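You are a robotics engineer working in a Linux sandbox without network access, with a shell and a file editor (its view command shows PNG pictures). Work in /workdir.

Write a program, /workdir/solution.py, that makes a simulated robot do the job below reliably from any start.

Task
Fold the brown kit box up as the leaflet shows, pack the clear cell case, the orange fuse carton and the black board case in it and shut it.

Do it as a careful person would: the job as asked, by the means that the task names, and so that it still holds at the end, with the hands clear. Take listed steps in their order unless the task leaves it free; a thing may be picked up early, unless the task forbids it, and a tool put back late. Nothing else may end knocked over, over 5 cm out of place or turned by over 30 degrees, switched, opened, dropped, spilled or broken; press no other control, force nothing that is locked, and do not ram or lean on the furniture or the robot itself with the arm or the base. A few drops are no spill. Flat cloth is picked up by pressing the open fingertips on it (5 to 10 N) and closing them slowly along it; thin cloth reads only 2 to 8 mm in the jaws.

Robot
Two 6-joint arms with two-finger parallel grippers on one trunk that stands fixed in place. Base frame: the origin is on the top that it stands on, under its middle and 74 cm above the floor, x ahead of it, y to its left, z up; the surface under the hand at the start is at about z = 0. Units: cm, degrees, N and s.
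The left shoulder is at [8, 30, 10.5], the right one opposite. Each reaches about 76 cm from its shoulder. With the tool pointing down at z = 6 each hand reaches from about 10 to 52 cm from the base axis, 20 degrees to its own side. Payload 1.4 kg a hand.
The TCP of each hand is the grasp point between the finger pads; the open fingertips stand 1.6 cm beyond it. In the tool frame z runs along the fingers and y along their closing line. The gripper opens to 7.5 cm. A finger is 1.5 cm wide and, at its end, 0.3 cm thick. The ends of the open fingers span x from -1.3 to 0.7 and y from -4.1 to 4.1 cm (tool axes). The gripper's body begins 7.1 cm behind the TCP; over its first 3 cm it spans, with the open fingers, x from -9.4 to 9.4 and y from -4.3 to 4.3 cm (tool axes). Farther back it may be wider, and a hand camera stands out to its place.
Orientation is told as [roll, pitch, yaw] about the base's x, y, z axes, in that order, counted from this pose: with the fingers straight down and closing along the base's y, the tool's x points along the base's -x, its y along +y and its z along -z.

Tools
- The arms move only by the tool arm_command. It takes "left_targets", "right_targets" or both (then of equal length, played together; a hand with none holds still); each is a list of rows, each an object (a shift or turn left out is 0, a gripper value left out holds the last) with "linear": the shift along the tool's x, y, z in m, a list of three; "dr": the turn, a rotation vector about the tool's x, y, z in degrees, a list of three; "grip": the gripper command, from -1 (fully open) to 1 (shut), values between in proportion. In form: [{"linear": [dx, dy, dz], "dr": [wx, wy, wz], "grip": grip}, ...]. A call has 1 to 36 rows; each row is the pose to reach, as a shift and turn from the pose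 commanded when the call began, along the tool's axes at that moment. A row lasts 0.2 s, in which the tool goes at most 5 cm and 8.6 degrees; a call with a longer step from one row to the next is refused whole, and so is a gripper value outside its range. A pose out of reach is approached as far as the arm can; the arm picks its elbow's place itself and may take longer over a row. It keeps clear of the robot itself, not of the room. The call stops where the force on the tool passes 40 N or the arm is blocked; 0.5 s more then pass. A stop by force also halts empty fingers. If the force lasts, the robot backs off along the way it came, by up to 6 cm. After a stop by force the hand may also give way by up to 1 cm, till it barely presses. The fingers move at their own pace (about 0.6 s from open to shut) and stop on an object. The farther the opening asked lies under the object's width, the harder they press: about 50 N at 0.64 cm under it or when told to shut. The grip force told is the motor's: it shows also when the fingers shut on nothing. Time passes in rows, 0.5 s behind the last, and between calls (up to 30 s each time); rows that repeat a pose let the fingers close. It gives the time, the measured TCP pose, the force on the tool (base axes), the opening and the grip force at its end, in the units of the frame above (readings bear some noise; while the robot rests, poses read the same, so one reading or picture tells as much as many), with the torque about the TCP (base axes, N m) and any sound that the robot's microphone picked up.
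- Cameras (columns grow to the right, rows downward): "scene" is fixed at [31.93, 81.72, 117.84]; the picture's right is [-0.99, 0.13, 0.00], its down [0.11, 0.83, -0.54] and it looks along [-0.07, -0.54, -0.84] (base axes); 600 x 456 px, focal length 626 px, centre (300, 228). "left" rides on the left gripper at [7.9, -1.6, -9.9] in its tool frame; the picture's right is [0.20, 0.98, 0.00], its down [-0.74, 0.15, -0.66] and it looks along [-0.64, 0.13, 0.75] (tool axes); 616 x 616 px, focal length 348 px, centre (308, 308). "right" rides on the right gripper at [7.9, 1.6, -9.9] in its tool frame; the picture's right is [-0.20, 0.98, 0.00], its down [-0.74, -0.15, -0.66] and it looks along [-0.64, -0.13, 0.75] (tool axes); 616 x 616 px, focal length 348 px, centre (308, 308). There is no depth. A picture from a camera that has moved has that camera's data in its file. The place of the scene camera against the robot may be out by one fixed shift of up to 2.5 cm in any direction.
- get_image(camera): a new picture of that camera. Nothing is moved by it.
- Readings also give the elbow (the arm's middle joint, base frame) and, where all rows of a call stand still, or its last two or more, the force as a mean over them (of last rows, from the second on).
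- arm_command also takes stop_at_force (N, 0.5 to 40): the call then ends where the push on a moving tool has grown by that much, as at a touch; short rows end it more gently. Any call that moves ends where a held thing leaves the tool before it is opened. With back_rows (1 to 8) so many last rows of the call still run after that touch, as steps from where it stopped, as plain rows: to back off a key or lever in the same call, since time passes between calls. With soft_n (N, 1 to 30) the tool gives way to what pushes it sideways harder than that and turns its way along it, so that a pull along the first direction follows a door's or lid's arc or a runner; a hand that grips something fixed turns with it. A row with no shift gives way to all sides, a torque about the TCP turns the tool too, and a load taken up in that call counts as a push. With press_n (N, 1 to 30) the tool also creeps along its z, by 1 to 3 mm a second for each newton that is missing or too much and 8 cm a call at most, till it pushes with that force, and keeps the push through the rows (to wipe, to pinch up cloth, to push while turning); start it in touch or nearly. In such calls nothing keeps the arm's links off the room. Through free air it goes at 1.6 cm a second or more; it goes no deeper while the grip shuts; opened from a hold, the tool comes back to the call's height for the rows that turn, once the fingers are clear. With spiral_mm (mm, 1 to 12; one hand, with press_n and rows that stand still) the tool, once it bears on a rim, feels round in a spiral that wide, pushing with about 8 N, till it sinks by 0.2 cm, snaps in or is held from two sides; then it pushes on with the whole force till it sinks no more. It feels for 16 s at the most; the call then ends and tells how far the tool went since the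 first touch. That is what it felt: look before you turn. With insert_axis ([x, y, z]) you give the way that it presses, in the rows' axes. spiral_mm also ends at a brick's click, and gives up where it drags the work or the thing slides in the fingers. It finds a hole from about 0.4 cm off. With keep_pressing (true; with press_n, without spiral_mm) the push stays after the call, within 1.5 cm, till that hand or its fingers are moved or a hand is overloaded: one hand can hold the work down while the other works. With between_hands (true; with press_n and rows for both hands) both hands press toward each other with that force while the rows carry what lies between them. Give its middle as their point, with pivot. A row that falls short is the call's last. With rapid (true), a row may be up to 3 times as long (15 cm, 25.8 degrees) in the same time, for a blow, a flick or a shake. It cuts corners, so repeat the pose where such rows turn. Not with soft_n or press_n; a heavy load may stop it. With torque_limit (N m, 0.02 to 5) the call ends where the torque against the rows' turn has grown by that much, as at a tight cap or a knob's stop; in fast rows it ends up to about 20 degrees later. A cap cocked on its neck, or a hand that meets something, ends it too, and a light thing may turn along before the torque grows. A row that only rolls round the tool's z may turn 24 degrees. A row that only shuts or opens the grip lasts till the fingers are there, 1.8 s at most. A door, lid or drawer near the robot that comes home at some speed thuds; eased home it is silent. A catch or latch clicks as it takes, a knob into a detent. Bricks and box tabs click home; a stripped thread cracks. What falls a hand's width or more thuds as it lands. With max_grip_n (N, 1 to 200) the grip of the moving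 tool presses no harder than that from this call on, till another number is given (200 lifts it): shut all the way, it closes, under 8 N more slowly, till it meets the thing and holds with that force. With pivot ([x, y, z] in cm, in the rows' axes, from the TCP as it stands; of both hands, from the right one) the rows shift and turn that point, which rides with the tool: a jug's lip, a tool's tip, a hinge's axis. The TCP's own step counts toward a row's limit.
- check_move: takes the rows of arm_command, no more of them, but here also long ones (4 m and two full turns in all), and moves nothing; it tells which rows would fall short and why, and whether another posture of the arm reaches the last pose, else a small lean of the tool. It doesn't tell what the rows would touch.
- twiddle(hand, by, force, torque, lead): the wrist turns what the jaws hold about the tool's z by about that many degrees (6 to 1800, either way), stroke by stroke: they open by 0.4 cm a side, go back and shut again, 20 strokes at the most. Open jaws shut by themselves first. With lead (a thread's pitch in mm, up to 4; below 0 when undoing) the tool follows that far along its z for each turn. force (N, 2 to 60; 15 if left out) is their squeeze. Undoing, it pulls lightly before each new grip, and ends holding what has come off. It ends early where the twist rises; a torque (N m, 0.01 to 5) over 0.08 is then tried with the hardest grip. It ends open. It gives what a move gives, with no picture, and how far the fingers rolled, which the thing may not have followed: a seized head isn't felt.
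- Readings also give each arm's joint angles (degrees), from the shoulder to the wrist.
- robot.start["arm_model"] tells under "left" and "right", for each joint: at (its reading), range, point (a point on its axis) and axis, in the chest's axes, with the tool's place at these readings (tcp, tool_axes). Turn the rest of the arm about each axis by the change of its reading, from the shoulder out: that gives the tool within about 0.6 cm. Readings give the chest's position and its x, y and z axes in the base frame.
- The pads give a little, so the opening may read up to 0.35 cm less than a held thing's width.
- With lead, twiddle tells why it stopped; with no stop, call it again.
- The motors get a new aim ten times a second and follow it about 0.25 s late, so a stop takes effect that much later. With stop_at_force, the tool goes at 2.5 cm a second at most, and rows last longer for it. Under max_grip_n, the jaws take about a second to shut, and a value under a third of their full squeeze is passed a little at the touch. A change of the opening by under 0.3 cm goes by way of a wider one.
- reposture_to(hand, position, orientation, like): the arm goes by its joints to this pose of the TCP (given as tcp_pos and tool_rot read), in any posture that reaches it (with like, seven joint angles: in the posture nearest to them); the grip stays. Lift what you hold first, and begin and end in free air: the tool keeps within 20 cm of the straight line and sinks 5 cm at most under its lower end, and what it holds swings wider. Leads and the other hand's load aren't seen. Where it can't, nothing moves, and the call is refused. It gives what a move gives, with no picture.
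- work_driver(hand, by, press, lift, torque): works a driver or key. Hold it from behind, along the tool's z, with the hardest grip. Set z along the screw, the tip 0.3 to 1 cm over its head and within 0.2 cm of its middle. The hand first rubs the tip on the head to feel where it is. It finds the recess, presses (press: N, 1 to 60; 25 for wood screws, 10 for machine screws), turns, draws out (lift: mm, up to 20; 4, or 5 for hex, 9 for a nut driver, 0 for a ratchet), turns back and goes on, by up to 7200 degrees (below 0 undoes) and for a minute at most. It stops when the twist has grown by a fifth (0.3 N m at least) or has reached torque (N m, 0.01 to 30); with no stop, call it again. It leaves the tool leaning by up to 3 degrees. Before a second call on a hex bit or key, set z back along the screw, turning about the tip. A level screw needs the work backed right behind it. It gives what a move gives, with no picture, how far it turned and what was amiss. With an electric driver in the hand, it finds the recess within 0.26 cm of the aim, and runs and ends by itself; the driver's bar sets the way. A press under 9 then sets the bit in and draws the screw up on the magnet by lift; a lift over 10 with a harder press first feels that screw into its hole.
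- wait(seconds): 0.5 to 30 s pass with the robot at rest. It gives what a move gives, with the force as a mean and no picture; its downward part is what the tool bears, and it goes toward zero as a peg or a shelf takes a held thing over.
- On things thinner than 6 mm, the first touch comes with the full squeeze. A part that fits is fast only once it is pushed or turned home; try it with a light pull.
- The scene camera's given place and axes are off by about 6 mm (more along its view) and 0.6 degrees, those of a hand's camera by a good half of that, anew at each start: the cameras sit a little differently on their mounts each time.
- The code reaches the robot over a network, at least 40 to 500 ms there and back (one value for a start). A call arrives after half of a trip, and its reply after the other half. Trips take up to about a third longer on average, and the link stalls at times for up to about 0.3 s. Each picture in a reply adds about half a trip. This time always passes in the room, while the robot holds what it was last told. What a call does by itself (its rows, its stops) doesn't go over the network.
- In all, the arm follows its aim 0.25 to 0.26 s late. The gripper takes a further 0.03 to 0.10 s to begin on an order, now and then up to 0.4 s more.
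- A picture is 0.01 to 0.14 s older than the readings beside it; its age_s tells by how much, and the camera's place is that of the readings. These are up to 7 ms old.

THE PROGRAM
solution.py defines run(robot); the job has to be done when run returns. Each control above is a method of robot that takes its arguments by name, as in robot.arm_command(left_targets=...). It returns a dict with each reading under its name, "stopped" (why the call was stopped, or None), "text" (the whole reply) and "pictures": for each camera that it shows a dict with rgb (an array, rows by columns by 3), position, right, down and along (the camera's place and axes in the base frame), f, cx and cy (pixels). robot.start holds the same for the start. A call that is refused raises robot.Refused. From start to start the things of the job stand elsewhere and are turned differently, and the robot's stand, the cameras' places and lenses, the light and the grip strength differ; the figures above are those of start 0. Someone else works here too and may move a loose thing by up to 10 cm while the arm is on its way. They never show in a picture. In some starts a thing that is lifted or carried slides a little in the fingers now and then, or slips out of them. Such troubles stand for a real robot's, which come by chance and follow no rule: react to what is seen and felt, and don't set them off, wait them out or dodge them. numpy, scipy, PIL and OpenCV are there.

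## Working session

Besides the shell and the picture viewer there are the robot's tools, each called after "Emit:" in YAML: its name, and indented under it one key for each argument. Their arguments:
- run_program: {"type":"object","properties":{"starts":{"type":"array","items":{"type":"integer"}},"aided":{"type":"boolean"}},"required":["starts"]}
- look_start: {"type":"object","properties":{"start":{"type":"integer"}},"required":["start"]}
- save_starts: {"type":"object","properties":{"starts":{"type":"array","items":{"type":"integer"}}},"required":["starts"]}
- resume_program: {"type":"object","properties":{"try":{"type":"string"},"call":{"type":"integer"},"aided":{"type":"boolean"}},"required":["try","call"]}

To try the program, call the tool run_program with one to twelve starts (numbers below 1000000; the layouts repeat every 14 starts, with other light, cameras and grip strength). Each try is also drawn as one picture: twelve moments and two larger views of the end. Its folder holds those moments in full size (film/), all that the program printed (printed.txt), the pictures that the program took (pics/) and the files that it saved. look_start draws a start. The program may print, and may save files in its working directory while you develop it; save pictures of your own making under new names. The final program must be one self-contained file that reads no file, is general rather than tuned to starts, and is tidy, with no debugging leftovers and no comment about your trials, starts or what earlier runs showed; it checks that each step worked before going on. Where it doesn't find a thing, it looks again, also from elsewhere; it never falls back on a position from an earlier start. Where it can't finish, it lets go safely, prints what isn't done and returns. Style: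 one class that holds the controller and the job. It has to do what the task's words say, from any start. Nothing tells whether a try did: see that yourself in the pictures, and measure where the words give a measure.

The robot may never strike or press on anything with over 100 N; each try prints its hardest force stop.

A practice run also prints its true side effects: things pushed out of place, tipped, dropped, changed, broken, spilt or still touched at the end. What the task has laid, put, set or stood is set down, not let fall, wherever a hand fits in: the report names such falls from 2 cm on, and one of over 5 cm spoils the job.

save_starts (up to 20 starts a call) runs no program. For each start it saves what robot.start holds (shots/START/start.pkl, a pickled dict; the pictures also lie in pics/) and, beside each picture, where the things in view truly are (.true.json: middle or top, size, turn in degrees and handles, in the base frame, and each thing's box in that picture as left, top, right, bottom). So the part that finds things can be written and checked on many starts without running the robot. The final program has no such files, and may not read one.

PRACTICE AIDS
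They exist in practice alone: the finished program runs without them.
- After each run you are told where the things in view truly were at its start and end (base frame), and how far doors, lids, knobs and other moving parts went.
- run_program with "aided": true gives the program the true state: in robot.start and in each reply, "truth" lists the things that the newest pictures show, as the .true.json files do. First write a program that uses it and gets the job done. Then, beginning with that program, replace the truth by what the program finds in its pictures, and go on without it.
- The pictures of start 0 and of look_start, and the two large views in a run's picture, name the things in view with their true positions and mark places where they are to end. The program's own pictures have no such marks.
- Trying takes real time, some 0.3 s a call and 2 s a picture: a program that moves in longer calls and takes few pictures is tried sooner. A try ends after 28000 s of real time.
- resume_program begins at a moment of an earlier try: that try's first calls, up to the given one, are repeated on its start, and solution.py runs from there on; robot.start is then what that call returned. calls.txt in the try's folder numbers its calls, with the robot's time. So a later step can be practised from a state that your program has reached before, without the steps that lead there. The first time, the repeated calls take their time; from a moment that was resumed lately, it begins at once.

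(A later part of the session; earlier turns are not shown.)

```bash
cd /workdir; sed -n '/def call/,/def work/p' src/10_motion.py; sed -n '/def stations/,/def options/p' src/20_plans.py
```

```text
    def call(self, control, **arguments):
        try:
            self.readings = control(**arguments)
        except self.robot.Refused as refusal:
            raise Trouble(f'a move was refused ({refusal})') from refusal
        self.clicks += self.readings['text'].count('click')

    def pause(self, seconds):
        self.call(self.robot.wait, seconds=seconds)

    def rows_for(self, hand, path):
        """A path of joint angles and openings, with as many points between as the robot's rows need."""
        path = np.vstack([np.r_[self.sent[hand], path[0, 6]], path])
        path[1:, :6] = np.clip(path[1:, :6], LIMITS[0] + .7, LIMITS[1] - .7)
        p, R = links(hand, path[:, :6])
        steps = np.linalg.norm(np.diff(p[:, 5], axis=0), axis=1) / 4.2
        turns = np.linalg.norm(spin_of(inverse(R[:-1, 5]) @ R[1:, 5]), axis=1) / 7.5
        counts = np.ceil(np.maximum(np.maximum(steps, turns), .1)).astype(int)
        at = np.concatenate([k + np.arange(1, n + 1) / n for k, n in enumerate(counts)])
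        return np.array([np.interp(at, np.arange(len(path)), column) for column in path.T]).T

    def targets_for(self, hand, rows):
        p0, R0 = (field[5] for field in links(hand, self.sent[hand]))
        p, R = (field[:, 5] for field in links(hand, rows[:, :6]))
        return [{'linear': shift.tolist(), 'dr': turn.tolist(), 'grip': float(np.clip(1 - 2 * width / OPEN, -1, 1))}
                for shift, turn, width in zip((p - p0) @ R0 / 100, spin_of(R0.T @ R), rows[:, 6])]

    def send(self, paths, **options):
        """Plays paths of joint angles and openings for one or both hands."""
        while paths:
            paths = {hand: self.rows_for(hand, path) for hand, path in paths.items()}
            count = min(max(map(len, paths.values())), 22)
            rows = {hand: path[np.minimum(np.arange(count), len(path) - 1)] for hand, path in paths.items()}
            self.call(self.robot.arm_command, **{hand + '_targets': self.targets_for(hand, rows[hand]) for hand in rows}, **options)
            stop, short = self.readings['stopped'], re.findall(SHORT_ROW, self.readings['text'])
            if stop:
                holding = {hand: np.r_[self.sent[hand], self.aim[hand].width][None] for hand in HANDS}
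                self.sent = {hand: self.read_angles(hand) for hand in HANDS}
                self.unsettled.update(HANDS)
                if 'left the tool' not in stop:
                    self.give_up(HANDS, stop)
                done = int(re.search(r'row (\d+)', stop)[1]) - 1
                paths = {**holding, **{hand: path[min(done, len(path) - 1):] for hand, path in paths.items()}}
            elif short:
                self.fall_short(rows, short)
            else:
                self.sent.update({hand: rows[hand][-1, :6] for hand in rows})
                paths = {hand: path[count:] for hand, path in paths.items() if count < len(path)}

    def fall_short(self, rows, reports):
        """Works out where the aims have got to in a call that ended at a pose out of reach."""
        last, missing = int(reports[0][1]), {hand: float(cm) for hand, _, cm in reports}
        for hand in rows:
            before, after = np.vstack([self.sent[hand], rows[hand][:, :6]])[last - 1:last + 1]
            length = np.linalg.norm(links(hand, after)[0][5] - links(hand, before)[0][5])
            self.sent[hand] = after + (before - after) * min(missing.get(hand, 0.) / (length + 1e-6), 1)
        self.unsettled.update(rows)
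        self.give_up(rows, 'a pose was out of reach')

    def give_up(self, hands, reason):
        for hand in hands:
            self.wanted[hand], self.aim[hand] = self.read_angles(hand), self.here(hand)
        raise Trouble(reason)

    def lead(self, hand, q):
        """The joint aims that bring the joints to q against their friction."""
        aims = []
        for row in q:
            self.trailing[hand] = np.clip(self.trailing[hand] + (row - self.wanted[hand]) / .15, -1, 1)
            self.wanted[hand] = row
            aims.append(row + self.trailing[hand] * FRICTION)
        return np.array(aims)

    def move(self, ways, step=2., **options):
        """Takes the fingertips of one or both hands along ways in the robot's frame."""
        paths = {}
        for hand, list_ in ways.items():
            rows = between(self.aim[hand], list_, step)
            self.aim[hand], rows = rows[-1], stacked(rows)
            q = self.angles(hand, rows.tip, rows.axes)[0]
            paths[hand] = np.c_[self.lead(hand, q) + self.strain(hand, q, rows), rows.width]
        self.send(paths, **options)

    def work(self, ways, step=2., **options):
    def stations(self, step):
        """Poses to which the box might be brought for a step, the present one first, and how unwelcome each is."""
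        now = self.pose
        if self.is_flat():
            usual = BENCH[None] * vec(1, self.mirror, 0) + now[2] * Z
            poses = list(product(np.arange(13., 40, 1.5), np.arange(-36., 37, 1.5), [now[2]]))
        else:
            usual = np.vstack([STATIONS[step], STATIONS[mirrored(step)] * vec(1, -1, -1)])
            near = np.array(list(product(range(-2, 3), repeat=3))) * GRID
            poses = np.vstack([*(usual[:, None] + near), list(product(range(14, 39, 2), range(-36, 37, 3), range(-180, 180, 15)))])
        poses = np.vstack([now, poses])
        grid, toil, _ = self.box_routes()
        costs = toil[node_at(grid, poses)] / 200
        costs += distance(poses[:, None], usual).min(1) / (30 if self.is_flat() else 15)
        costs += np.clip(-poses[:, 1] * self.mirror / 30, 0, .4)
        costs[0] -= .35
        return poses, costs

    def station(self, step, options, plan_at, least=0.):
        """The worth of the best pose of the box for one of a step's options, and that pose (or None)."""
        poses, costs = self.stations(step)
        card, things = box_points((0, 0, 0), self.folds)[::2], self.obstacles('box') * vec(1, 1, 0)
        best = (-9., None)
        for part in np.split(np.argsort(costs), (70, 300, 1000, 3000)):
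            if not len(part) or best[0] > 1.2 - costs[part[0]]:
                break
            part = part[(self.table_room(card, poses[part], things, OVERHANG) > 1.2) | (part == 0)]
            rooms = np.array([self.reach_room(option, poses[part]) for option in options])
            hopes = np.minimum(rooms.max(0), 1.5) - costs[part]
            for _ in range(12):
                if not len(part) or hopes.max() < best[0] + .1:
                    break
                k = hopes.argmax()
                room = plan_at(poses[part[k]], [options[i] for i in np.flatnonzero(rooms[:, k] > 0)]).room
                if room > least and min(room, 1.5) - costs[part[k]] > best[0]:
                    best = min(room, 1.5) - costs[part[k]], poses[part[k]]
                apart = distance(poses[part], poses[part[k]]) / 5
                hopes -= np.where(apart == 0, 9, np.clip(1.5 - room, .1, 1) * np.maximum(1.5 - apart, 0))
        return best

    def bring(self, step, options, plan_at):
        """Brings the box to where there is room for a step, and gives the plan for it there."""
        self.watch_items()
        for attempt, least in enumerate((0, -.15, -.3, -.5)):
            pose = self.station(step, options, plan_at, least)[1]
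            if pose is not None:
                self.shift_box(pose, 2.2 - .4 * attempt)
                plan = plan_at(self.pose, options)
                if plan.room > least - .1:
                    return plan
        raise Trouble('the arms have no room')

    def options(self, step):
```

```bash
cd /workdir; cat src/50_job.py
```

```text
    # ------------------------------------------------------------ the steps
    def take(self, step, press=True):
        """Brings the box to a good place for a step, has one hand hold it there and takes the other to its start."""
        plan = self.bring(step, self.options(step), self.best_plan)
        holder, hold = OTHER[plan.hand], plan.holds[0]
        near = eased(hold, Z) if press else lid_press(hold, self.raised + 7)
        self.park(plan.hand)
        self.travel(holder, placed([eased(near, 2.2 * Z * press + Z * (not press))], self.pose)[0])
        self.confirm_box(holder)
        self.work({holder: [near]}, 1.5, max_grip_n=30)
        if press:
            self.work({holder: [eased(hold), hold]}, .4)
        start = next(iter(plan.stages.values()))[0]
        self.travel(plan.hand, placed([start], self.pose)[0])
        self.confirm_box(plan.hand)
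        self.work({plan.hand: [start]}, max_grip_n=30)
        self.begun = step
        return plan.hand, plan.stages, plan.holds

    def finish(self, step, hand, sure=False):
        """Lets the box go and looks at what the step has done."""
        guesses = outcomes(step)[:1 if sure else None]
        self.made.append(step)
        self.expect(guesses[0])
        self.rise(OTHER[hand], 6.5)
        try:
            self.park(OTHER[hand])
        except Trouble:
            self.park_both()
        self.inspect(hand, guesses)

    def slipped(self, hand):
        """Whether a finger has shot past the edge that it pushes against."""
        return self.lag(hand, unit(self.aim[hand].force * vec(1, 1, 0)))[0] < -2.2

    def lift_edge(self, hand, ways):
        """Lifts a side's edge with more and more force till it is high enough; tells whether the finger has stayed on it."""
        low = self.here(hand).tip[2]
        for way in ways:
            if self.slipped(hand) or self.here(hand).tip[2] > low + 1.45:
                break
            self.work({hand: [way]}, .2)
        return not self.slipped(hand)

    def prise(self, hand, stages, bent):
        """Bites into a flat side's edge and lifts it; once the crease is bent a little, the next bite gets under the edge."""
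        for _ in range(5):
            self.work({hand: stages['down'][:1]}, 1.5)
            self.work({hand: stages['down'][1:]}, .5)
            self.work({hand: stages['bite']}, .5)
            lifted = self.lift_edge(hand, stages['lift'])
            if bent:
                return
            if lifted:
                bent = True
                self.pause(2)
            self.work({hand: stages['let go']}, 1.5)
        raise Trouble('the finger slips off the edge')

    def fold_side(self, step):
        for hand in HANDS:
            self.calibrate(hand, 3)
        hand, stages, _ = self.take(step)
        if self.folds[step] < 25:
            self.prise(hand, stages, self.folds[step] > 6)
        else:
            self.work({hand: stages['down'][:2]}, 1.5)
        self.work({hand: stages['sweep'][:1] if self.folds[step] < 55 else [eased(stages['sweep'][0])]}, .5)
        self.follow(hand, stages['sweep'][1:], 14)
        self.pause(7)
        self.work({hand: stages['back']}, 1)
        self.finish(step, hand)

    def fold_ear(self, step):
        hand, stages, _ = self.take(step)
        self.work({hand: stages['down']})
        self.work({hand: stages['sweep']}, .6)
        self.pause(5)
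        self.work({hand: stages['back'] + stages['square']}, 1)
        self.finish(step, hand)

    def start_crease(self, step):
        """Tips the box by a side, so that the table bends the front's or the back's crease and leaves it a little raised."""
        end, angle, seconds = (-1, 28, 3) if 'front' in step else (1, 46, 4)
        _, hand, stages, needed = self.bring(step, self.tip_options(end, angle), self.tip_plan)
        self.park(OTHER[hand], needed)
        self.travel(hand, placed(stages['down'], self.pose)[0])
        self.confirm_box(hand)
        self.begun = step
        self.work({hand: stages['down']})
        self.work({hand: stages['tip'][:1] * 2}, max_grip_n=200)
        self.work({hand: stages['tip']})
        self.pause(seconds)
        self.work({hand: stages['tip'][::-1]})
        self.work({hand: stages['down'][::-1]})
        self.loosen(vec(.8, .8, 2.5))
        self.inspect(hand, outcomes(step))

    def fold_front(self, step):
        """Raises the front wall, rolls its inner wall over the ears and pushes the tabs into their slots."""
        hand, stages, _ = self.take(step)
        if 'under' in stages:
            self.work({hand: stages['under']}, .5)
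            self.work({hand: stages['raise']}, 1)
            self.work({hand: stages['pinch']})
            self.work({hand: stages['bend']}, .7)
            self.pause(2)
            self.work({hand: stages['leave']})
        if 'roll' in stages:
            self.work({hand: stages['behind']})
            self.work({hand: stages['roll']}, .7)
            self.follow(hand, stages['tuck'], 12, .6)
            self.pause(2)
        else:
            self.work({hand: stages['inside']}, 1)
        self.work({hand: stages['near']}, .5)
        self.work({hand: stages['clinch']}, .5, max_grip_n=200)
        for way in stages['latch']:
            if self.clicks < 2:
                self.work({hand: [way] * 2}, .5)
        self.work({hand: stages['off']}, .5)
        self.finish(step, hand, sure=self.clicks > 0)

    def fold_wing(self, step):
        """Folds a wing or the flap up: it rides up on a finger as the lid is pressed flat.

        If it is felt to spring against the finger at the end of the sweep, that counts for more than a doubtful picture.
        """
        most, against = (12, X) if step == 'flap' else (16.5, Z)
        hand, stages, (hold,) = self.take(step, press=False)
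        self.work({hand: stages['under'][1:]}, .7)
        self.work({hand: stages['down']}, .3)
        self.work({OTHER[hand]: [lid_press(hold, self.raised * k) for k in (1, .5)]}, .6)
        self.work({OTHER[hand]: [eased(hold), hold]}, .5)
        self.follow(hand, stages['sweep'], most, 1., .6, 3)
        felt = frame_of(self.pose)[0] @ against @ self.readings[hand + '_ft_force'] > 3
        self.pause(7)
        self.work({hand: stages['back']}, 1)
        self.finish(step, hand)
        rest = outcomes(step)[0][step]
        if felt and rest - 33 < self.folds[step] < rest:
            self.expect({step: rest}, 3.)

    def raise_back(self, step):
        hand, stages, _ = self.take(step)
        self.work({hand: stages['under'][1:]})
        self.work({hand: stages['raise']}, 1.2)
        self.pause(.5 if 'lay' in stages else 5)
        self.work({hand: stages['back']}, 1.5)
        if 'lay' in stages:
            self.work({hand: stages['lay']}, 1.2)
            self.pause(5)
            self.work({hand: stages['off']}, 1.5)
        self.finish(step, hand)

    def reopen_lid(self, step):
        """Makes a lid that has sprung open fit to be shut once more."""
        hand, stages, _ = self.take(step)
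        self.work({hand: stages['front'][1:]})
        self.work({hand: stages['open']}, 1.2)
        self.follow(hand, stages['unbend'], 13, .7, .5, 2)
        self.pause(6)
        self.work({hand: stages['off']}, 1.5)
        self.finish(step, hand)

    def squeeze(self, hand, ways, stopper):
        """Pushes the flap along some ways as hard as that takes, and the stopper as hard against it; gives that force."""
        push, newtons = frame_of(self.pose)[0] @ X, 4.2
        for way in ways:
            for _ in range(3):
                self.work({hand: [pushed(way, newtons * X)], OTHER[hand]: [pushed(stopper, -newtons * X)]}, .7)
                behind, give = np.add(self.lag(hand, push), self.lag(OTHER[hand], -push))
                behind += .6 + (self.here(hand).width - way.width) / 2
                newtons = np.clip(newtons + 1.3 * behind / give, 0, 13)
                if behind < .3:
                    break
        return newtons

    def draw_lid(self, hand, stages, hold, stopper):
        """Draws the lid over; the other hand first holds the box from inside and then goes behind it."""
        holder, forward = OTHER[hand], frame_of(self.pose)[0] @ -X
        self.work({hand: stages['behind'][1:]})
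        self.work({hand: stages['draw']}, 1.)
        self.made.append('draw')
        if self.lag(hand, forward)[0] > 2.2:
            raise Trouble('the lid does not come over')
        self.work({holder: [eased(hold), eased(hold, 2 * Z - hold.axes[:, 2]), slipping_out(hold)]})
        self.expect({'back': 90, 'lid': 41})
        self.park(holder)
        self.follow(hand, stages['swing'], 8, 1.5, .5, 3)
        if max(self.lag(hand, push)[0] for push in (-Z, forward)) > 1.2:
            self.made = [step for step in self.made if 'wing' not in step]
            raise Trouble('the wings do not go in')
        self.expect({'lid': 64})
        self.travel(holder, placed([standing_off(stopper)], self.pose)[0])
        self.work({holder: [eased(stopper, X), eased(stopper)]}, .6)

    def tuck_flap(self, hand, stages, stopper):
        """Folds the flap under, leads it in behind the front wall and presses the lid home."""
        holder = OTHER[hand]
        self.work({hand: stages['cradle'], holder: [pushed(stopper, -1.5 * X)]}, .5)
        newtons = self.squeeze(hand, stages['fold'], stopper)
        self.work({hand: [pushed(way, newtons * X) for way in stages['tuck']], holder: [pushed(stopper, -newtons * X)]}, .7)
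        if self.lag(hand, -Z)[0] > .9:
            raise Trouble('the flap does not go in')
        self.work({hand: stages['press'], holder: [stopper]}, .5)
        if self.lag(hand, -Z)[0] > 1:
            raise Trouble('the lid does not go home')
        self.begun = 'press'

    def shut_lid(self, step):
        hand, stages, (hold, stopper) = self.take(step)
        self.draw_lid(hand, stages, hold, stopper)
        self.tuck_flap(hand, stages, eased(stopper))
        self.work({OTHER[hand]: [standing_off(stopper)]})
        self.pause(5)
        self.rise(hand, 9)
        self.finish('press', hand)
        self.inspect_again(OTHER[hand], outcomes('press'))

    def lid_tried(self, times):
        """Whether the lid has been drawn over so often. One that seems shut and yet lets the things show is looked at anew."""
        if self.made.count('draw') >= times and self.lid_angle > SHUT:
            self.park_both()
            view = self.snap('scene')
            if any(share > .3 and np.linalg.norm((pose - self.pose)[:2]) < 20
                   for share, pose in (self.see_item(name, view, CARD) for name in ITEMS)):
                self.recover(outcomes('shut'))
        return self.made.count('draw') >= times

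    def put_away(self, name):
        """Takes a thing to a handy place out of the box's way."""
        for _ in range(3):
            goal = self.parking(name)
            if goal is not None:
                return self.carry(name, goal)
            self.drag(name)
        raise Trouble(f'no hand can carry the {name}')

    def set_aside(self, name):
        if name not in self.items:
            self.find_item(name)
        self.made.append(name)
        if self.in_the_way(name):
            self.put_away(name)

    def pack(self, name):
        """Brings the box to where a thing, and if it can be those after it, can be put in; then puts that thing in."""
        def goal(other, pose):
            R, t = frame_of(pose)
            return R @ Y * ITEMS[other].slot + t + pose[2] * Z

        def plan_at(pose, _):
            plan = self.carry_plan(name, goal(name, pose), pose, 9)
            if plan is None or plan.heights.max() > 6:
                return NO_PLAN._replace(room=.35) if plan else NO_PLAN
            later = [self.carry_plan(other, goal(other, pose), pose, 3) for other in self.items if other != name]
            return NO_PLAN._replace(room=.7 + min(plan.room, 1.5) / 3 + .2 * sum(way.heights.max() < 6 for way in later if way))

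        def options():
            scores = self.grip_rooms(name, self.items[name], self.pose, OPEN)
            best = np.argsort(np.where(scores > .3, costs - scores, 99), axis=None)[:min(12, (scores > .3).sum())]
            return [Option(HANDS[h], {'down': [eased(chosen(grips, k), slot + up * Z) for up in (5.5, 0)]}, None)
                    for h, k in zip(*np.unravel_index(best, scores.shape))]

        def in_its_place():
            return (np.abs(self.in_box(self.items[name]) - slot) < (2, 1, 14)).all()

        if name not in self.items:
            self.find_item(name)
        slot, (grips, costs) = ITEMS[name].slot * Y, item_grips(name)
        if not self.lies_in_box(name):
            if not options() or self.station('pack', options(), plan_at)[1] is None:
                self.put_away(name)
            self.bring('pack', options(), plan_at)
        if not in_its_place():
            self.carry(name, slot, into_box=True)
        if in_its_place():
            self.packed.append(name)
            del self.items[name]

    # ------------------------------------------------------------ the job
    def recover(self, guesses):
        """Looks at the box anew after a mishap; the guesses tell how the creases that were worked on may stand."""
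        self.doubt = loosened(self.doubt, fold_slots(name for name, angle in self.folds.items() if abs(angle) > 5), 4)
        if guesses:
            self.expect(guesses[0])
        self.find_box(guesses[1:])
        if guesses:
            self.inspect_again(self.nearer_hand(self.pose), guesses)

    def achieve(self, step, action, done, tries=8):
        """Repeats a step till it is done; after a mishap it lets go and looks anew."""
        guesses = None
        for attempt in range(tries + 1):
            try:
                if guesses is not None:
                    self.recover(guesses)
                self.begun, guesses, before = None, None, self.folds
                if done():
                    return
                if attempt < tries:
                    action(step)
            except Trouble as trouble:
                print(f'{step}: {trouble}')
                self.let_go()
                if guesses is None:
                    guesses = [{name: before[name] for name in outcomes(step)[0]}] + outcomes(self.begun) if self.begun else []
        raise Trouble(f'it did not succeed in {tries} tries')

    def steps(self):
        """The steps in their order: name, action, and how to tell that it is done."""
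        def beyond(crease, angle):
            return lambda: self.folds[crease] > angle

        def stands(wing):
            return lambda: wing in self.made and self.folds[wing] > max(97 - 3 * self.made.count(wing), 85)

        for name in ITEMS:
            yield name, self.set_aside, lambda: self.made.count(name) > 2 or name in self.items and not self.in_the_way(name)
        sides = sorted(('left side', 'right side'), key=lambda step: -self.station(step, self.options(step), self.best_plan)[0])
        for step in sides:
            yield step, self.fold_side, beyond(step, 80)
        near, far = HANDS[::self.mirror]
        for step in (far + ' back ear', far + ' front ear', near + ' front ear', near + ' back ear'):
            yield step, self.fold_ear, beyond(step, 70)
        yield 'front crease', self.start_crease, beyond('front', 7)
        self.clicks = 0
        yield 'front', self.fold_front, lambda: self.clicks >= 2
        self.expect({'front': 89, 'rim': 84, 'inner': 96}, 1.)
        yield 'back crease', self.start_crease, beyond('back', 8)
        yield 'back', self.raise_back, lambda: 'back' in self.made and self.folds['back'] < 25
        wings = [(step, self.fold_wing, stands(step)) for step in (near + ' wing', far + ' wing')]
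        yield from wings
        yield 'flap', self.fold_wing, beyond('flap', 50)
        yield 'lid', self.raise_back, lambda: self.lid_angle > 38
        for name in ITEMS:
            yield name, self.pack, lambda: name in self.packed
        for attempt in range(4):
            if attempt:
                yield 'reopen', self.reopen_lid, lambda: self.lid_angle < 42
                yield from wings
                yield 'flap', self.fold_wing, beyond('flap', 45)
                yield 'lid', self.raise_back, lambda: self.lid_angle > 27
            yield 'shut', self.shut_lid, lambda: self.lid_tried(attempt + 1)
            if self.lid_angle > SHUT:
                return
        raise Trouble('the lid keeps springing open')

    def do_job(self):
        step = 'survey'
        try:
            self.survey()
            for step, action, done in self.steps():
                self.achieve(step, action, done)
            print('The box is folded, packed and shut.')
        except Trouble as trouble:
            print(f'Not done: the step "{step}" and those after it, because {trouble}.')
            self.let_go()
        with suppress(Trouble):
            self.park_both()


def run(robot):
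    BoxPacker(robot).do_job()
```

```bash
cd /workdir; wc -l src/*; cat src/40_shift.py; cat /tmp/ed.py
```

```text
   192 src/00_head.py
   542 src/05_box.py
   204 src/06_pictures.py
    57 src/07_state.py
   351 src/10_motion.py
   204 src/20_plans.py
   278 src/30_eyes.py
   180 src/35_views.py
   275 src/40_shift.py
   365 src/50_job.py
  2648 total
    # ------------------------------------------------------------ moving the box about
    def table_room(self, shape, poses, points, overhang=0.):
        """Least gap, at each pose, between a thing's points and the trunk, the arms' bases, fixed things, the edge and points."""
        world = shape @ inverse(about(Z, poses[:, 2])) + (poses * vec(1, 1, 0))[:, None]
        gap = np.minimum(np.hypot(world[..., 0], world[..., 1]) - 5.5, self.ground_room(world, overhang))
        bases = np.hypot(world[..., 0] - 6, np.maximum(np.abs(np.abs(world[..., 1]) - 30) - 6, 0)) - 4.5
        gap = np.where(shape[:, 2] > .8, np.minimum(gap, bases), gap).min(1)
        if len(points):
            gap = np.minimum(gap, gaps(world, np.zeros(len(shape)), points, np.zeros(len(points))) - .7)
        return gap

    def grid_room(self, grid):
        """The room that the box, and a hand on one of its sides, have at each pose of a grid."""
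        shape, things = box_points((0, 0, 0), self.folds), self.obstacles('box') * vec(1, 1, 0)
        low, high = (self.table_room(point[None], GROUND.reshape(-1, 3), things, OVERHANG).reshape(GROUND.shape[:2]) for point in (0 * Z, Z))
        handles = [9.3 * SIDE[hand] * Y[None] for hand in HANDS if self.folds[hand + ' side'] >= 55]

        def least(gap, points):
            return np.array([self.cell(gap + 9, points @ about(Z, layer[0, 0, 2]).T + layer[..., None, :]).min(-1, initial=99) - 9
                             for layer in grid])

        room = np.minimum(least(low, shape[shape[:, 2] <= .8][::2]), least(high, shape[shape[:, 2] > .8][::2]))
        return np.minimum(room, np.max([least(high, point) - 5 for point in handles], 0)) if handles else room

    def box_routes(self):
        """A grid of poses round the box's own, the toil of sliding it to each, and the node before each on that way."""
        spans = [np.arange(np.floor(min(low - now, 0) / step), max(high - now, 0) / step + 1) * step
                 for now, step, low, high in zip(self.pose, GRID, (11, -39), (41, 39))]
        grid = self.pose + np.stack(np.meshgrid(np.arange(0, 1 if self.is_flat() else 360, GRID[2]), *spans, indexing='ij'), -1)[..., [1, 2, 0]]
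        room, poses = self.grid_room(grid).ravel(), grid.reshape(-1, 3)
        toil, graph = 1 + np.maximum(2.5 - room, 0) ** 2 / 2 + 30 * np.maximum(-room, 0), 0
        for step in product((-1, 0, 1), (-1, 0, 1), (0,) if self.is_flat() else (-1, 0, 1)):
            ends = node_at(grid, poses + step * GRID)
            weights = .75 * np.linalg.norm(step) * (toil + toil[ends])
            graph = graph + sparse.csr_matrix((weights, (np.arange(len(ends)), ends)), (len(ends),) * 2)
        return grid, *sparse.csgraph.dijkstra(graph, indices=node_at(grid, self.pose), return_predecessors=True)

    def box_route(self, goal):
        """Poses that take the box to a goal with as much room as can be had on a short way."""
        grid, _, before = self.box_routes()
        nodes = [node_at(grid, goal)]
        while before[nodes[-1]] >= 0:
            nodes.append(before[nodes[-1]])
        poses = np.vstack([grid.reshape(-1, 3)[nodes[::-1]], goal])
        poses[:, 2] = np.unwrap(poses[:, 2], period=360)
        poses[1:-1] = (poses[:-2] + poses[1:-1] + poses[2:]) / 3
        return glide(poses)

    def box_grips(self):
        """Ways to take hold of the box: a standing side between the jaws, or else two fingertips on the flat card."""
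        if self.is_flat():
            return [Way(vec(x, 0, CARD), about(heading(a), lean) @ tool_axes(-Z, heading(a)), OPEN, -9 * Z)
                    for x in (4.5, -2, 12) for a in range(0, 360, 45) for lean in (0, 20, -20)]
        return [Way(vec(0, 9.3 * SIDE[hand], 1.7), about(Y, lean) @ tool_axes(-Z, closing * Y), 2.6 if self.packed else 3.5)
                for hand in HANDS if self.folds[hand + ' side'] >= 55 for closing in (1, -1) for lean in (0, 20, -20, 35, -35)]

    def shift_box(self, goal, within):
        """Slides the box over the table to a pose, taking hold as often as it needs."""
        for attempt in range(10):
            if self.is_flat():
                goal = vec(goal[0], goal[1], self.pose[2])
            if distance(self.pose, goal) < within + .1 * attempt:
                return
            poses, things, best = self.box_route(goal), self.obstacles('box'), (0, None)
            card = box_points((0, 0, 0), self.folds)
            for hand, grip in product(HANDS, self.box_grips()):
                room, arm = self.rate(hand, riding(grip, poses), things)
                room[0] = min(room[0], self.rate(hand, riding(eased(grip, 5 * Z), poses[:1]))[0][0])
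                count = np.argmin(np.r_[room, 0] > .7)
                if count > 1:
                    tall = card[card[:, 2] > 4.6] @ about(Z, poses[0, 2]).T + poses[0] * vec(1, 1, 0)
                    clear = gaps(arm[0, 0, WRIST:], BALLS[WRIST:, 4], tall, np.zeros(len(tall))) if len(tall) else 3
                    score = count + min(room[:count].min(), clear, 3) / 2 - 8 * (1 + grip.axes[2, 2]) - .3 * abs(grip.tip[0] - 4.5) + 4
                    if score > best[0] and clear > 0:
                        best = score, (hand, grip, poses[:count])
            if best[1] is None:
                raise Trouble('no hand can move the box')
            self.slide(*best[1])
        raise Trouble('the box does not get to its place')

    def slide(self, hand, grip, poses):
        """Leads the box along some poses by one grip."""
        pinch, above = not grip.force.any(), eased(grip, 5 * Z)
        held = grip._replace(width=0.) if pinch else grip
        self.make_way(hand, riding(grip, poses[::2]))
        self.travel(hand, placed([above], self.pose)[0])
        self.confirm_box(hand)
        self.work({hand: [above, eased(grip, Z)]}, 1.5)
        self.work({hand: [eased(grip), held, held]}, .4, max_grip_n=30)
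        poses, lead = poses + np.linspace(1, 0, len(poses))[:, None] * wrap(self.pose - poses[0]), np.zeros(3)
        for part in [poses[k:k + 4] for k in range(1, len(poses), 4)] + [poses[-1:]]:
            ways = [placed([held], pose + lead)[0] for pose in part]
            self.move({hand: ways if pinch else dragging(ways, part[-1] - self.pose)}, 1.5 if pinch else 1.)
            self.pose = pose_held(self.here(hand), grip)
            lead = np.clip(lead + .8 * wrap(part[-1] - self.pose), -vec(3, 3, 12), vec(3, 3, 12))
        self.work({hand: [eased(held), eased(grip), eased(grip), above]})
        self.loosen(vec(.8, .8, 3) if pinch else LOOSE)
        if not any([self.see_box(self.snap(camera)) for camera in ((hand,) if pinch else ('scene', hand))]):
            self.find_box()

    # ------------------------------------------------------------ carrying the things
    def grip_rooms(self, name, pose, box_pose, width):
        """The room that each hand has with each grip of a thing at a pose, and on its way down to it."""
        card, edges = (box_points(box_pose, self.folds, points) for points in (PANEL_POINTS, PANEL_EDGES))
        near = np.vstack([edges[edges[:, 2] > 1.5]] + [item_points(other, at) for other, at in self.items.items() if other != name])
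        grips = all_placed(item_grips(name)[0], pose)
        grips = grips._replace(width=np.maximum(grips.width, width))
        room = np.min([[self.rate(hand, eased(grips, up * Z), card[card[:, 2] > 4.6])[0] for hand in HANDS] for up in (0, 5.5)], 0)
        return np.minimum(np.minimum(room, 2), 2 * finger_room(grips, near) + .2)

    def carry_choices(self, name, goal, box_pose):
        """Room, hand, grip and end pose for taking a thing to a goal, the best first."""
        start, (grips, costs) = self.items[name], item_grips(name)
        at_start, choices = self.grip_rooms(name, start, box_pose, self.opening(name)), []
        for turn in wrap(goal[2] - start[2]) + vec(0, 180, -180):
            end = vec(goal[0], goal[1], start[2] + turn)
            room = np.minimum(at_start, self.grip_rooms(name, end, box_pose, 0))
            choices += [(room[h, k] - costs[k] - abs(turn) / 300, room[h, k], HANDS[h], chosen(grips, k), end)
                        for h, k in np.argwhere(room > .3)]
        return [choice[1:] for choice in sorted(choices, key=lambda choice: -choice[0])]

    def carry_plan(self, name, goal, box_pose, tries=90):
        """The lowest way of taking a thing to a goal, or None."""
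        start, points = self.items[name], self.obstacles(name, box_pose)
        tall, shape = points[points[:, 2] > 4.6], item_points(name, (0, 0, 0))
        choices, random, best = self.carry_choices(name, goal, box_pose), np.random.default_rng(0), None
        for attempt in range(tries * bool(choices)):
            room, hand, grip, end = choices[random.integers(min(len(choices), 1 + attempt // 3))]
            stops = round_the_base(hand, start, end, (23, 18, 28)[attempt % 3])
            poses = glide([start, *stops + random.normal(size=3) * min(attempt, 20) * vec(.35, .35, 1), end], 2, 8)
            low = np.interp(self.table_room(shape * vec(1, 1, 0), poses, points * vec(1, 1, 0), 9), (3, 7), (5, 2))
            levels, free = np.array([low, 0 * low + 11, 0 * low + 17.5]), []
            for heights, middle in zip(levels, (4, 8.5, 15)):
                gap = self.table_room(shape + middle * Z, poses, tall)
                arm = self.rate(hand, eased(riding(grip, poses), heights[:, None] * Z), tall)[0]
                free.append((gap > min(.8, gap[[0, -1]].min() - .2)) & (arm > min(.5, room - .2)))
                if free[0].all():
                    return Carry(room, hand, grip, poses, low)
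            taken = ndimage.maximum_filter1d(np.argmax(free, 0), 5), np.arange(len(poses))
            if np.array(free)[taken].all() and (best is None or levels[taken].sum() < best.heights.sum() - 20):
                best = Carry(room, hand, grip, poses, levels[taken])
        return best

    def in_box(self, pose):
        """A pose in the box frame."""
        R, t = frame_of(self.pose)
        return R.T @ (pose * vec(1, 1, 0) - t) + wrap(2 * (pose[2] - self.pose[2])) / 2 * Z

    def lies_in_box(self, name):
        return (np.abs(self.in_box(self.items[name])[:2]) < (6.4, 9.15)).all()

    def opening(self, name):
        """How wide the jaws may open round a thing where it lies."""
        return ITEMS[name].size[1] + 1.2 if self.lies_in_box(name) else OPEN

    def confirm_item(self, name, hand):
        """Corrects a thing's place from where a hand is, and tells by how much."""
        before = self.items[name]
        share, pose = self.see_item(name, self.snap(hand), CARD * self.lies_in_box(name))
        if share < .35:
            del self.items[name]
            raise Trouble(f'the {name} is not where it was')
        self.items[name] = vec(pose[0], pose[1], before[2] + wrap(2 * (pose[2] - before[2])) / 2)
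        return self.items[name] - before

    def holds_item(self, name, hand):
        return abs(self.readings[hand + '_gripper_width'] + .15 - ITEMS[name].size[1]) < .7

    def carry(self, name, goal, into_box=False):
        """Picks a thing up, sets it down at a goal (one in the box frame, if it is to go into the box) and looks at it there."""
        def at(pose, height, width):
            return placed([grip._replace(tip=grip.tip + height * Z, width=width)], pose)[0]

        def goal_now():
            R, t = frame_of(self.pose)
            return R @ goal + t + self.pose[2] * Z if into_box else goal

        def set_down(pose, floor, width):
            self.move({hand: [at(pose, floor + 1, 0)] * 2})
            self.move({hand: [at(pose, floor, 0)]}, .3)
            self.move({hand: [at(pose, floor, width)] * 2 + [at(pose, 5.5, width)]})
            self.items[name] = pose

        for _ in range(4):
            plan = self.carry_plan(name, goal_now(), self.pose)
            if plan is None:
                raise Trouble(f'no hand can carry the {name}')
            _, hand, grip, poses, heights = plan
            self.calibrate(hand)
            self.make_way(hand, eased(riding(grip, poses), heights[:, None] * Z))
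            width = self.opening(name)
            self.travel(hand, at(self.items[name], 5.5, width))
            if distance(self.confirm_item(name, hand), 0) < 3:
                break
        poses[0], planned = self.items.pop(name), goal_now()
        self.move({hand: [at(poses[0], height, width) for height in (5, 1, .4, 0)]})
        self.move({hand: [at(poses[0], 0, 0)] * 2}, max_grip_n=25)
        if not self.holds_item(name, hand):
            raise Trouble(f'the jaws have not got the {name}')
        ways = [at(pose, height, 0) for pose, height in zip(poses, heights)]
        self.move({hand: ways}, 2.5)
        if not self.holds_item(name, hand):
            raise Trouble(f'the {name} has slipped from the jaws')
        if into_box and (self.see_box(self.snap(hand)) is False or distance(goal_now(), planned) > 2.5):
            self.move({hand: ways[::-1]}, 2.5)
            set_down(poses[0], 0, width)
            raise Trouble('the box is not where it was')
        end = goal_now()
        end[2] = poses[-1, 2] + wrap(2 * (end[2] - poses[-1, 2])) / 2
        self.move({hand: [at(end, heights[-1], 0), at(end, min(heights[-1], 5), 0)]})
        set_down(end, CARD * into_box, ITEMS[name].size[1] + (.8 if into_box else 3))
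        self.move({hand: [at(end, 5.5, OPEN)] * 2})
        if not (into_box and self.shows_in_box(name, self.snap(hand))):
            self.confirm_item(name, hand)

    def drag_plan(self, name):
        """The hand, its way of pressing on a thing and the poses that take that to where it is easier to grip, or None."""
        start, shape = self.items[name], item_points(name, (0, 0, 0))
        taken = np.vstack([self.obstacles(name), box_points(self.pose, self.folds)]) * vec(1, 1, 0)
        presses, needed = holds([0 * Z], 5, height=ITEMS[name].size[2]), min(self.table_room(shape, start[None], taken)[0] - .3, 1)

        def ease(pose):
            return np.mean([np.sort(self.grip_rooms(name, pose + turn * Z, self.pose, OPEN).max(0))[-8:].clip(-2) for turn in (-12, 12)])

        ways = [glide([start, start + far * heading(azimuth)]) for far in (5, 9, 14) for azimuth in range(0, 360, 24)]
        ways = [(ease(poses[-1]) - len(poses) / 50, poses) for poses in ways if self.table_room(shape, poses, taken).min() > needed]
        for _, poses in sorted(ways, key=lambda way: -way[0]):
            rooms = np.min([[self.rate(hand, all_placed(rows, pose), self.obstacles(name))[0] for hand in HANDS]
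                            for rows in (presses, eased(presses, HOVER)) for pose in poses[[0, len(poses) // 2, -1]]], 0)
            if rooms.max() > .3:
                h, k = np.unravel_index((np.minimum(rooms, 2) - 1.5 * presses.axes[:, 2, 2]).argmax(), rooms.shape)
                return HANDS[h], chosen(presses, k), poses
        return None

    def drag(self, name):
        """Draws a thing that no grip can take away over the table, by the fingertips on its top."""
        plan = self.drag_plan(name)
        if plan is None:
            raise Trouble(f'the {name} is out of reach')
        hand, press, poses = plan
        self.calibrate(hand)
        self.make_way(hand, riding(press, poses))
        self.travel(hand, placed([eased(press, HOVER)], poses[0])[0])
        if np.linalg.norm(self.confirm_item(name, hand)[:2]) < 2.5:
            poses += np.linspace(1, 0, len(poses))[:, None] * (self.items.pop(name) - poses[0])
            self.move({hand: placed([eased(press, Z), eased(press), press], poses[0])}, .4)
            self.move({hand: dragging([placed([press], pose)[0] for pose in poses], poses[-1] - poses[0])}, .8)
            self.rise(hand, 6)
            self.items[name] = poses[-1]
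            self.confirm_item(name, hand)

    def in_the_way(self, name):
        return np.linalg.norm((self.items[name] - BENCH * vec(1, self.mirror, 0))[:2]) < BENCH_RADIUS

    def parking(self, name):
        """A place out of the box's way to which a thing can be carried, or None."""
        spots = GROUND[::2, ::2].reshape(-1, 3)
        taken = np.vstack([self.obstacles(name), box_points(self.pose, self.folds)[::3]]) * vec(1, 1, 0)
        room = self.table_room(Z[None], spots, taken)
        away = np.linalg.norm(spots - BENCH * vec(1, self.mirror, 0), axis=1) - BENCH_RADIUS
        from_base = spots - vec(6, 0, 0) - 30 * np.sign(spots[:, 1:2]) * Y
        radius = np.linalg.norm(from_base, axis=1)
        scores = np.minimum(away, 12) + np.minimum(room, 11) + 6 * (spots[:, 1] * self.mirror > 0) - np.abs(radius - 32) / 4
        scores[(away < 3) | (spots[:, 0] < 10) | (room < 7) | (radius < 17) | (radius > 48)] = -np.inf
        for _ in range(25):
            k = scores.argmax()
            if np.isinf(scores[k]):
                break
            goal = spots[k] + np.degrees(np.arctan2(from_base[k, 1], from_base[k, 0])) * Z
            plan = self.carry_plan(name, goal, self.pose, 30)
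            if plan and plan.room > .6:
                return goal
            scores[np.linalg.norm(spots - spots[k], axis=1) < 5] = -np.inf
        return None

def sub(f,a,b,n=1):
    s=open(f).read(); assert s.count(a)>=1,(f,a); assert n==0 or s.count(a)==n,(f,a,s.count(a)); open(f,'w').write(s.replace(a,b))
def block(f,start,end,new):
    s=open(f).read(); a=s.index(start); b=s.index(end,a+1) if end else len(s); open(f,'w').write(s[:a]+new+s[b:])
H='src/00_head.py'; M='src/10_motion.py'; P='src/20_plans.py'; B='src/05_box.py'; S='src/40_shift.py'; J='src/50_job.py'; V='src/35_views.py'; EY='src/30_eyes.py'; PI='src/06_pictures.py'; T='dev/tail.py'
```

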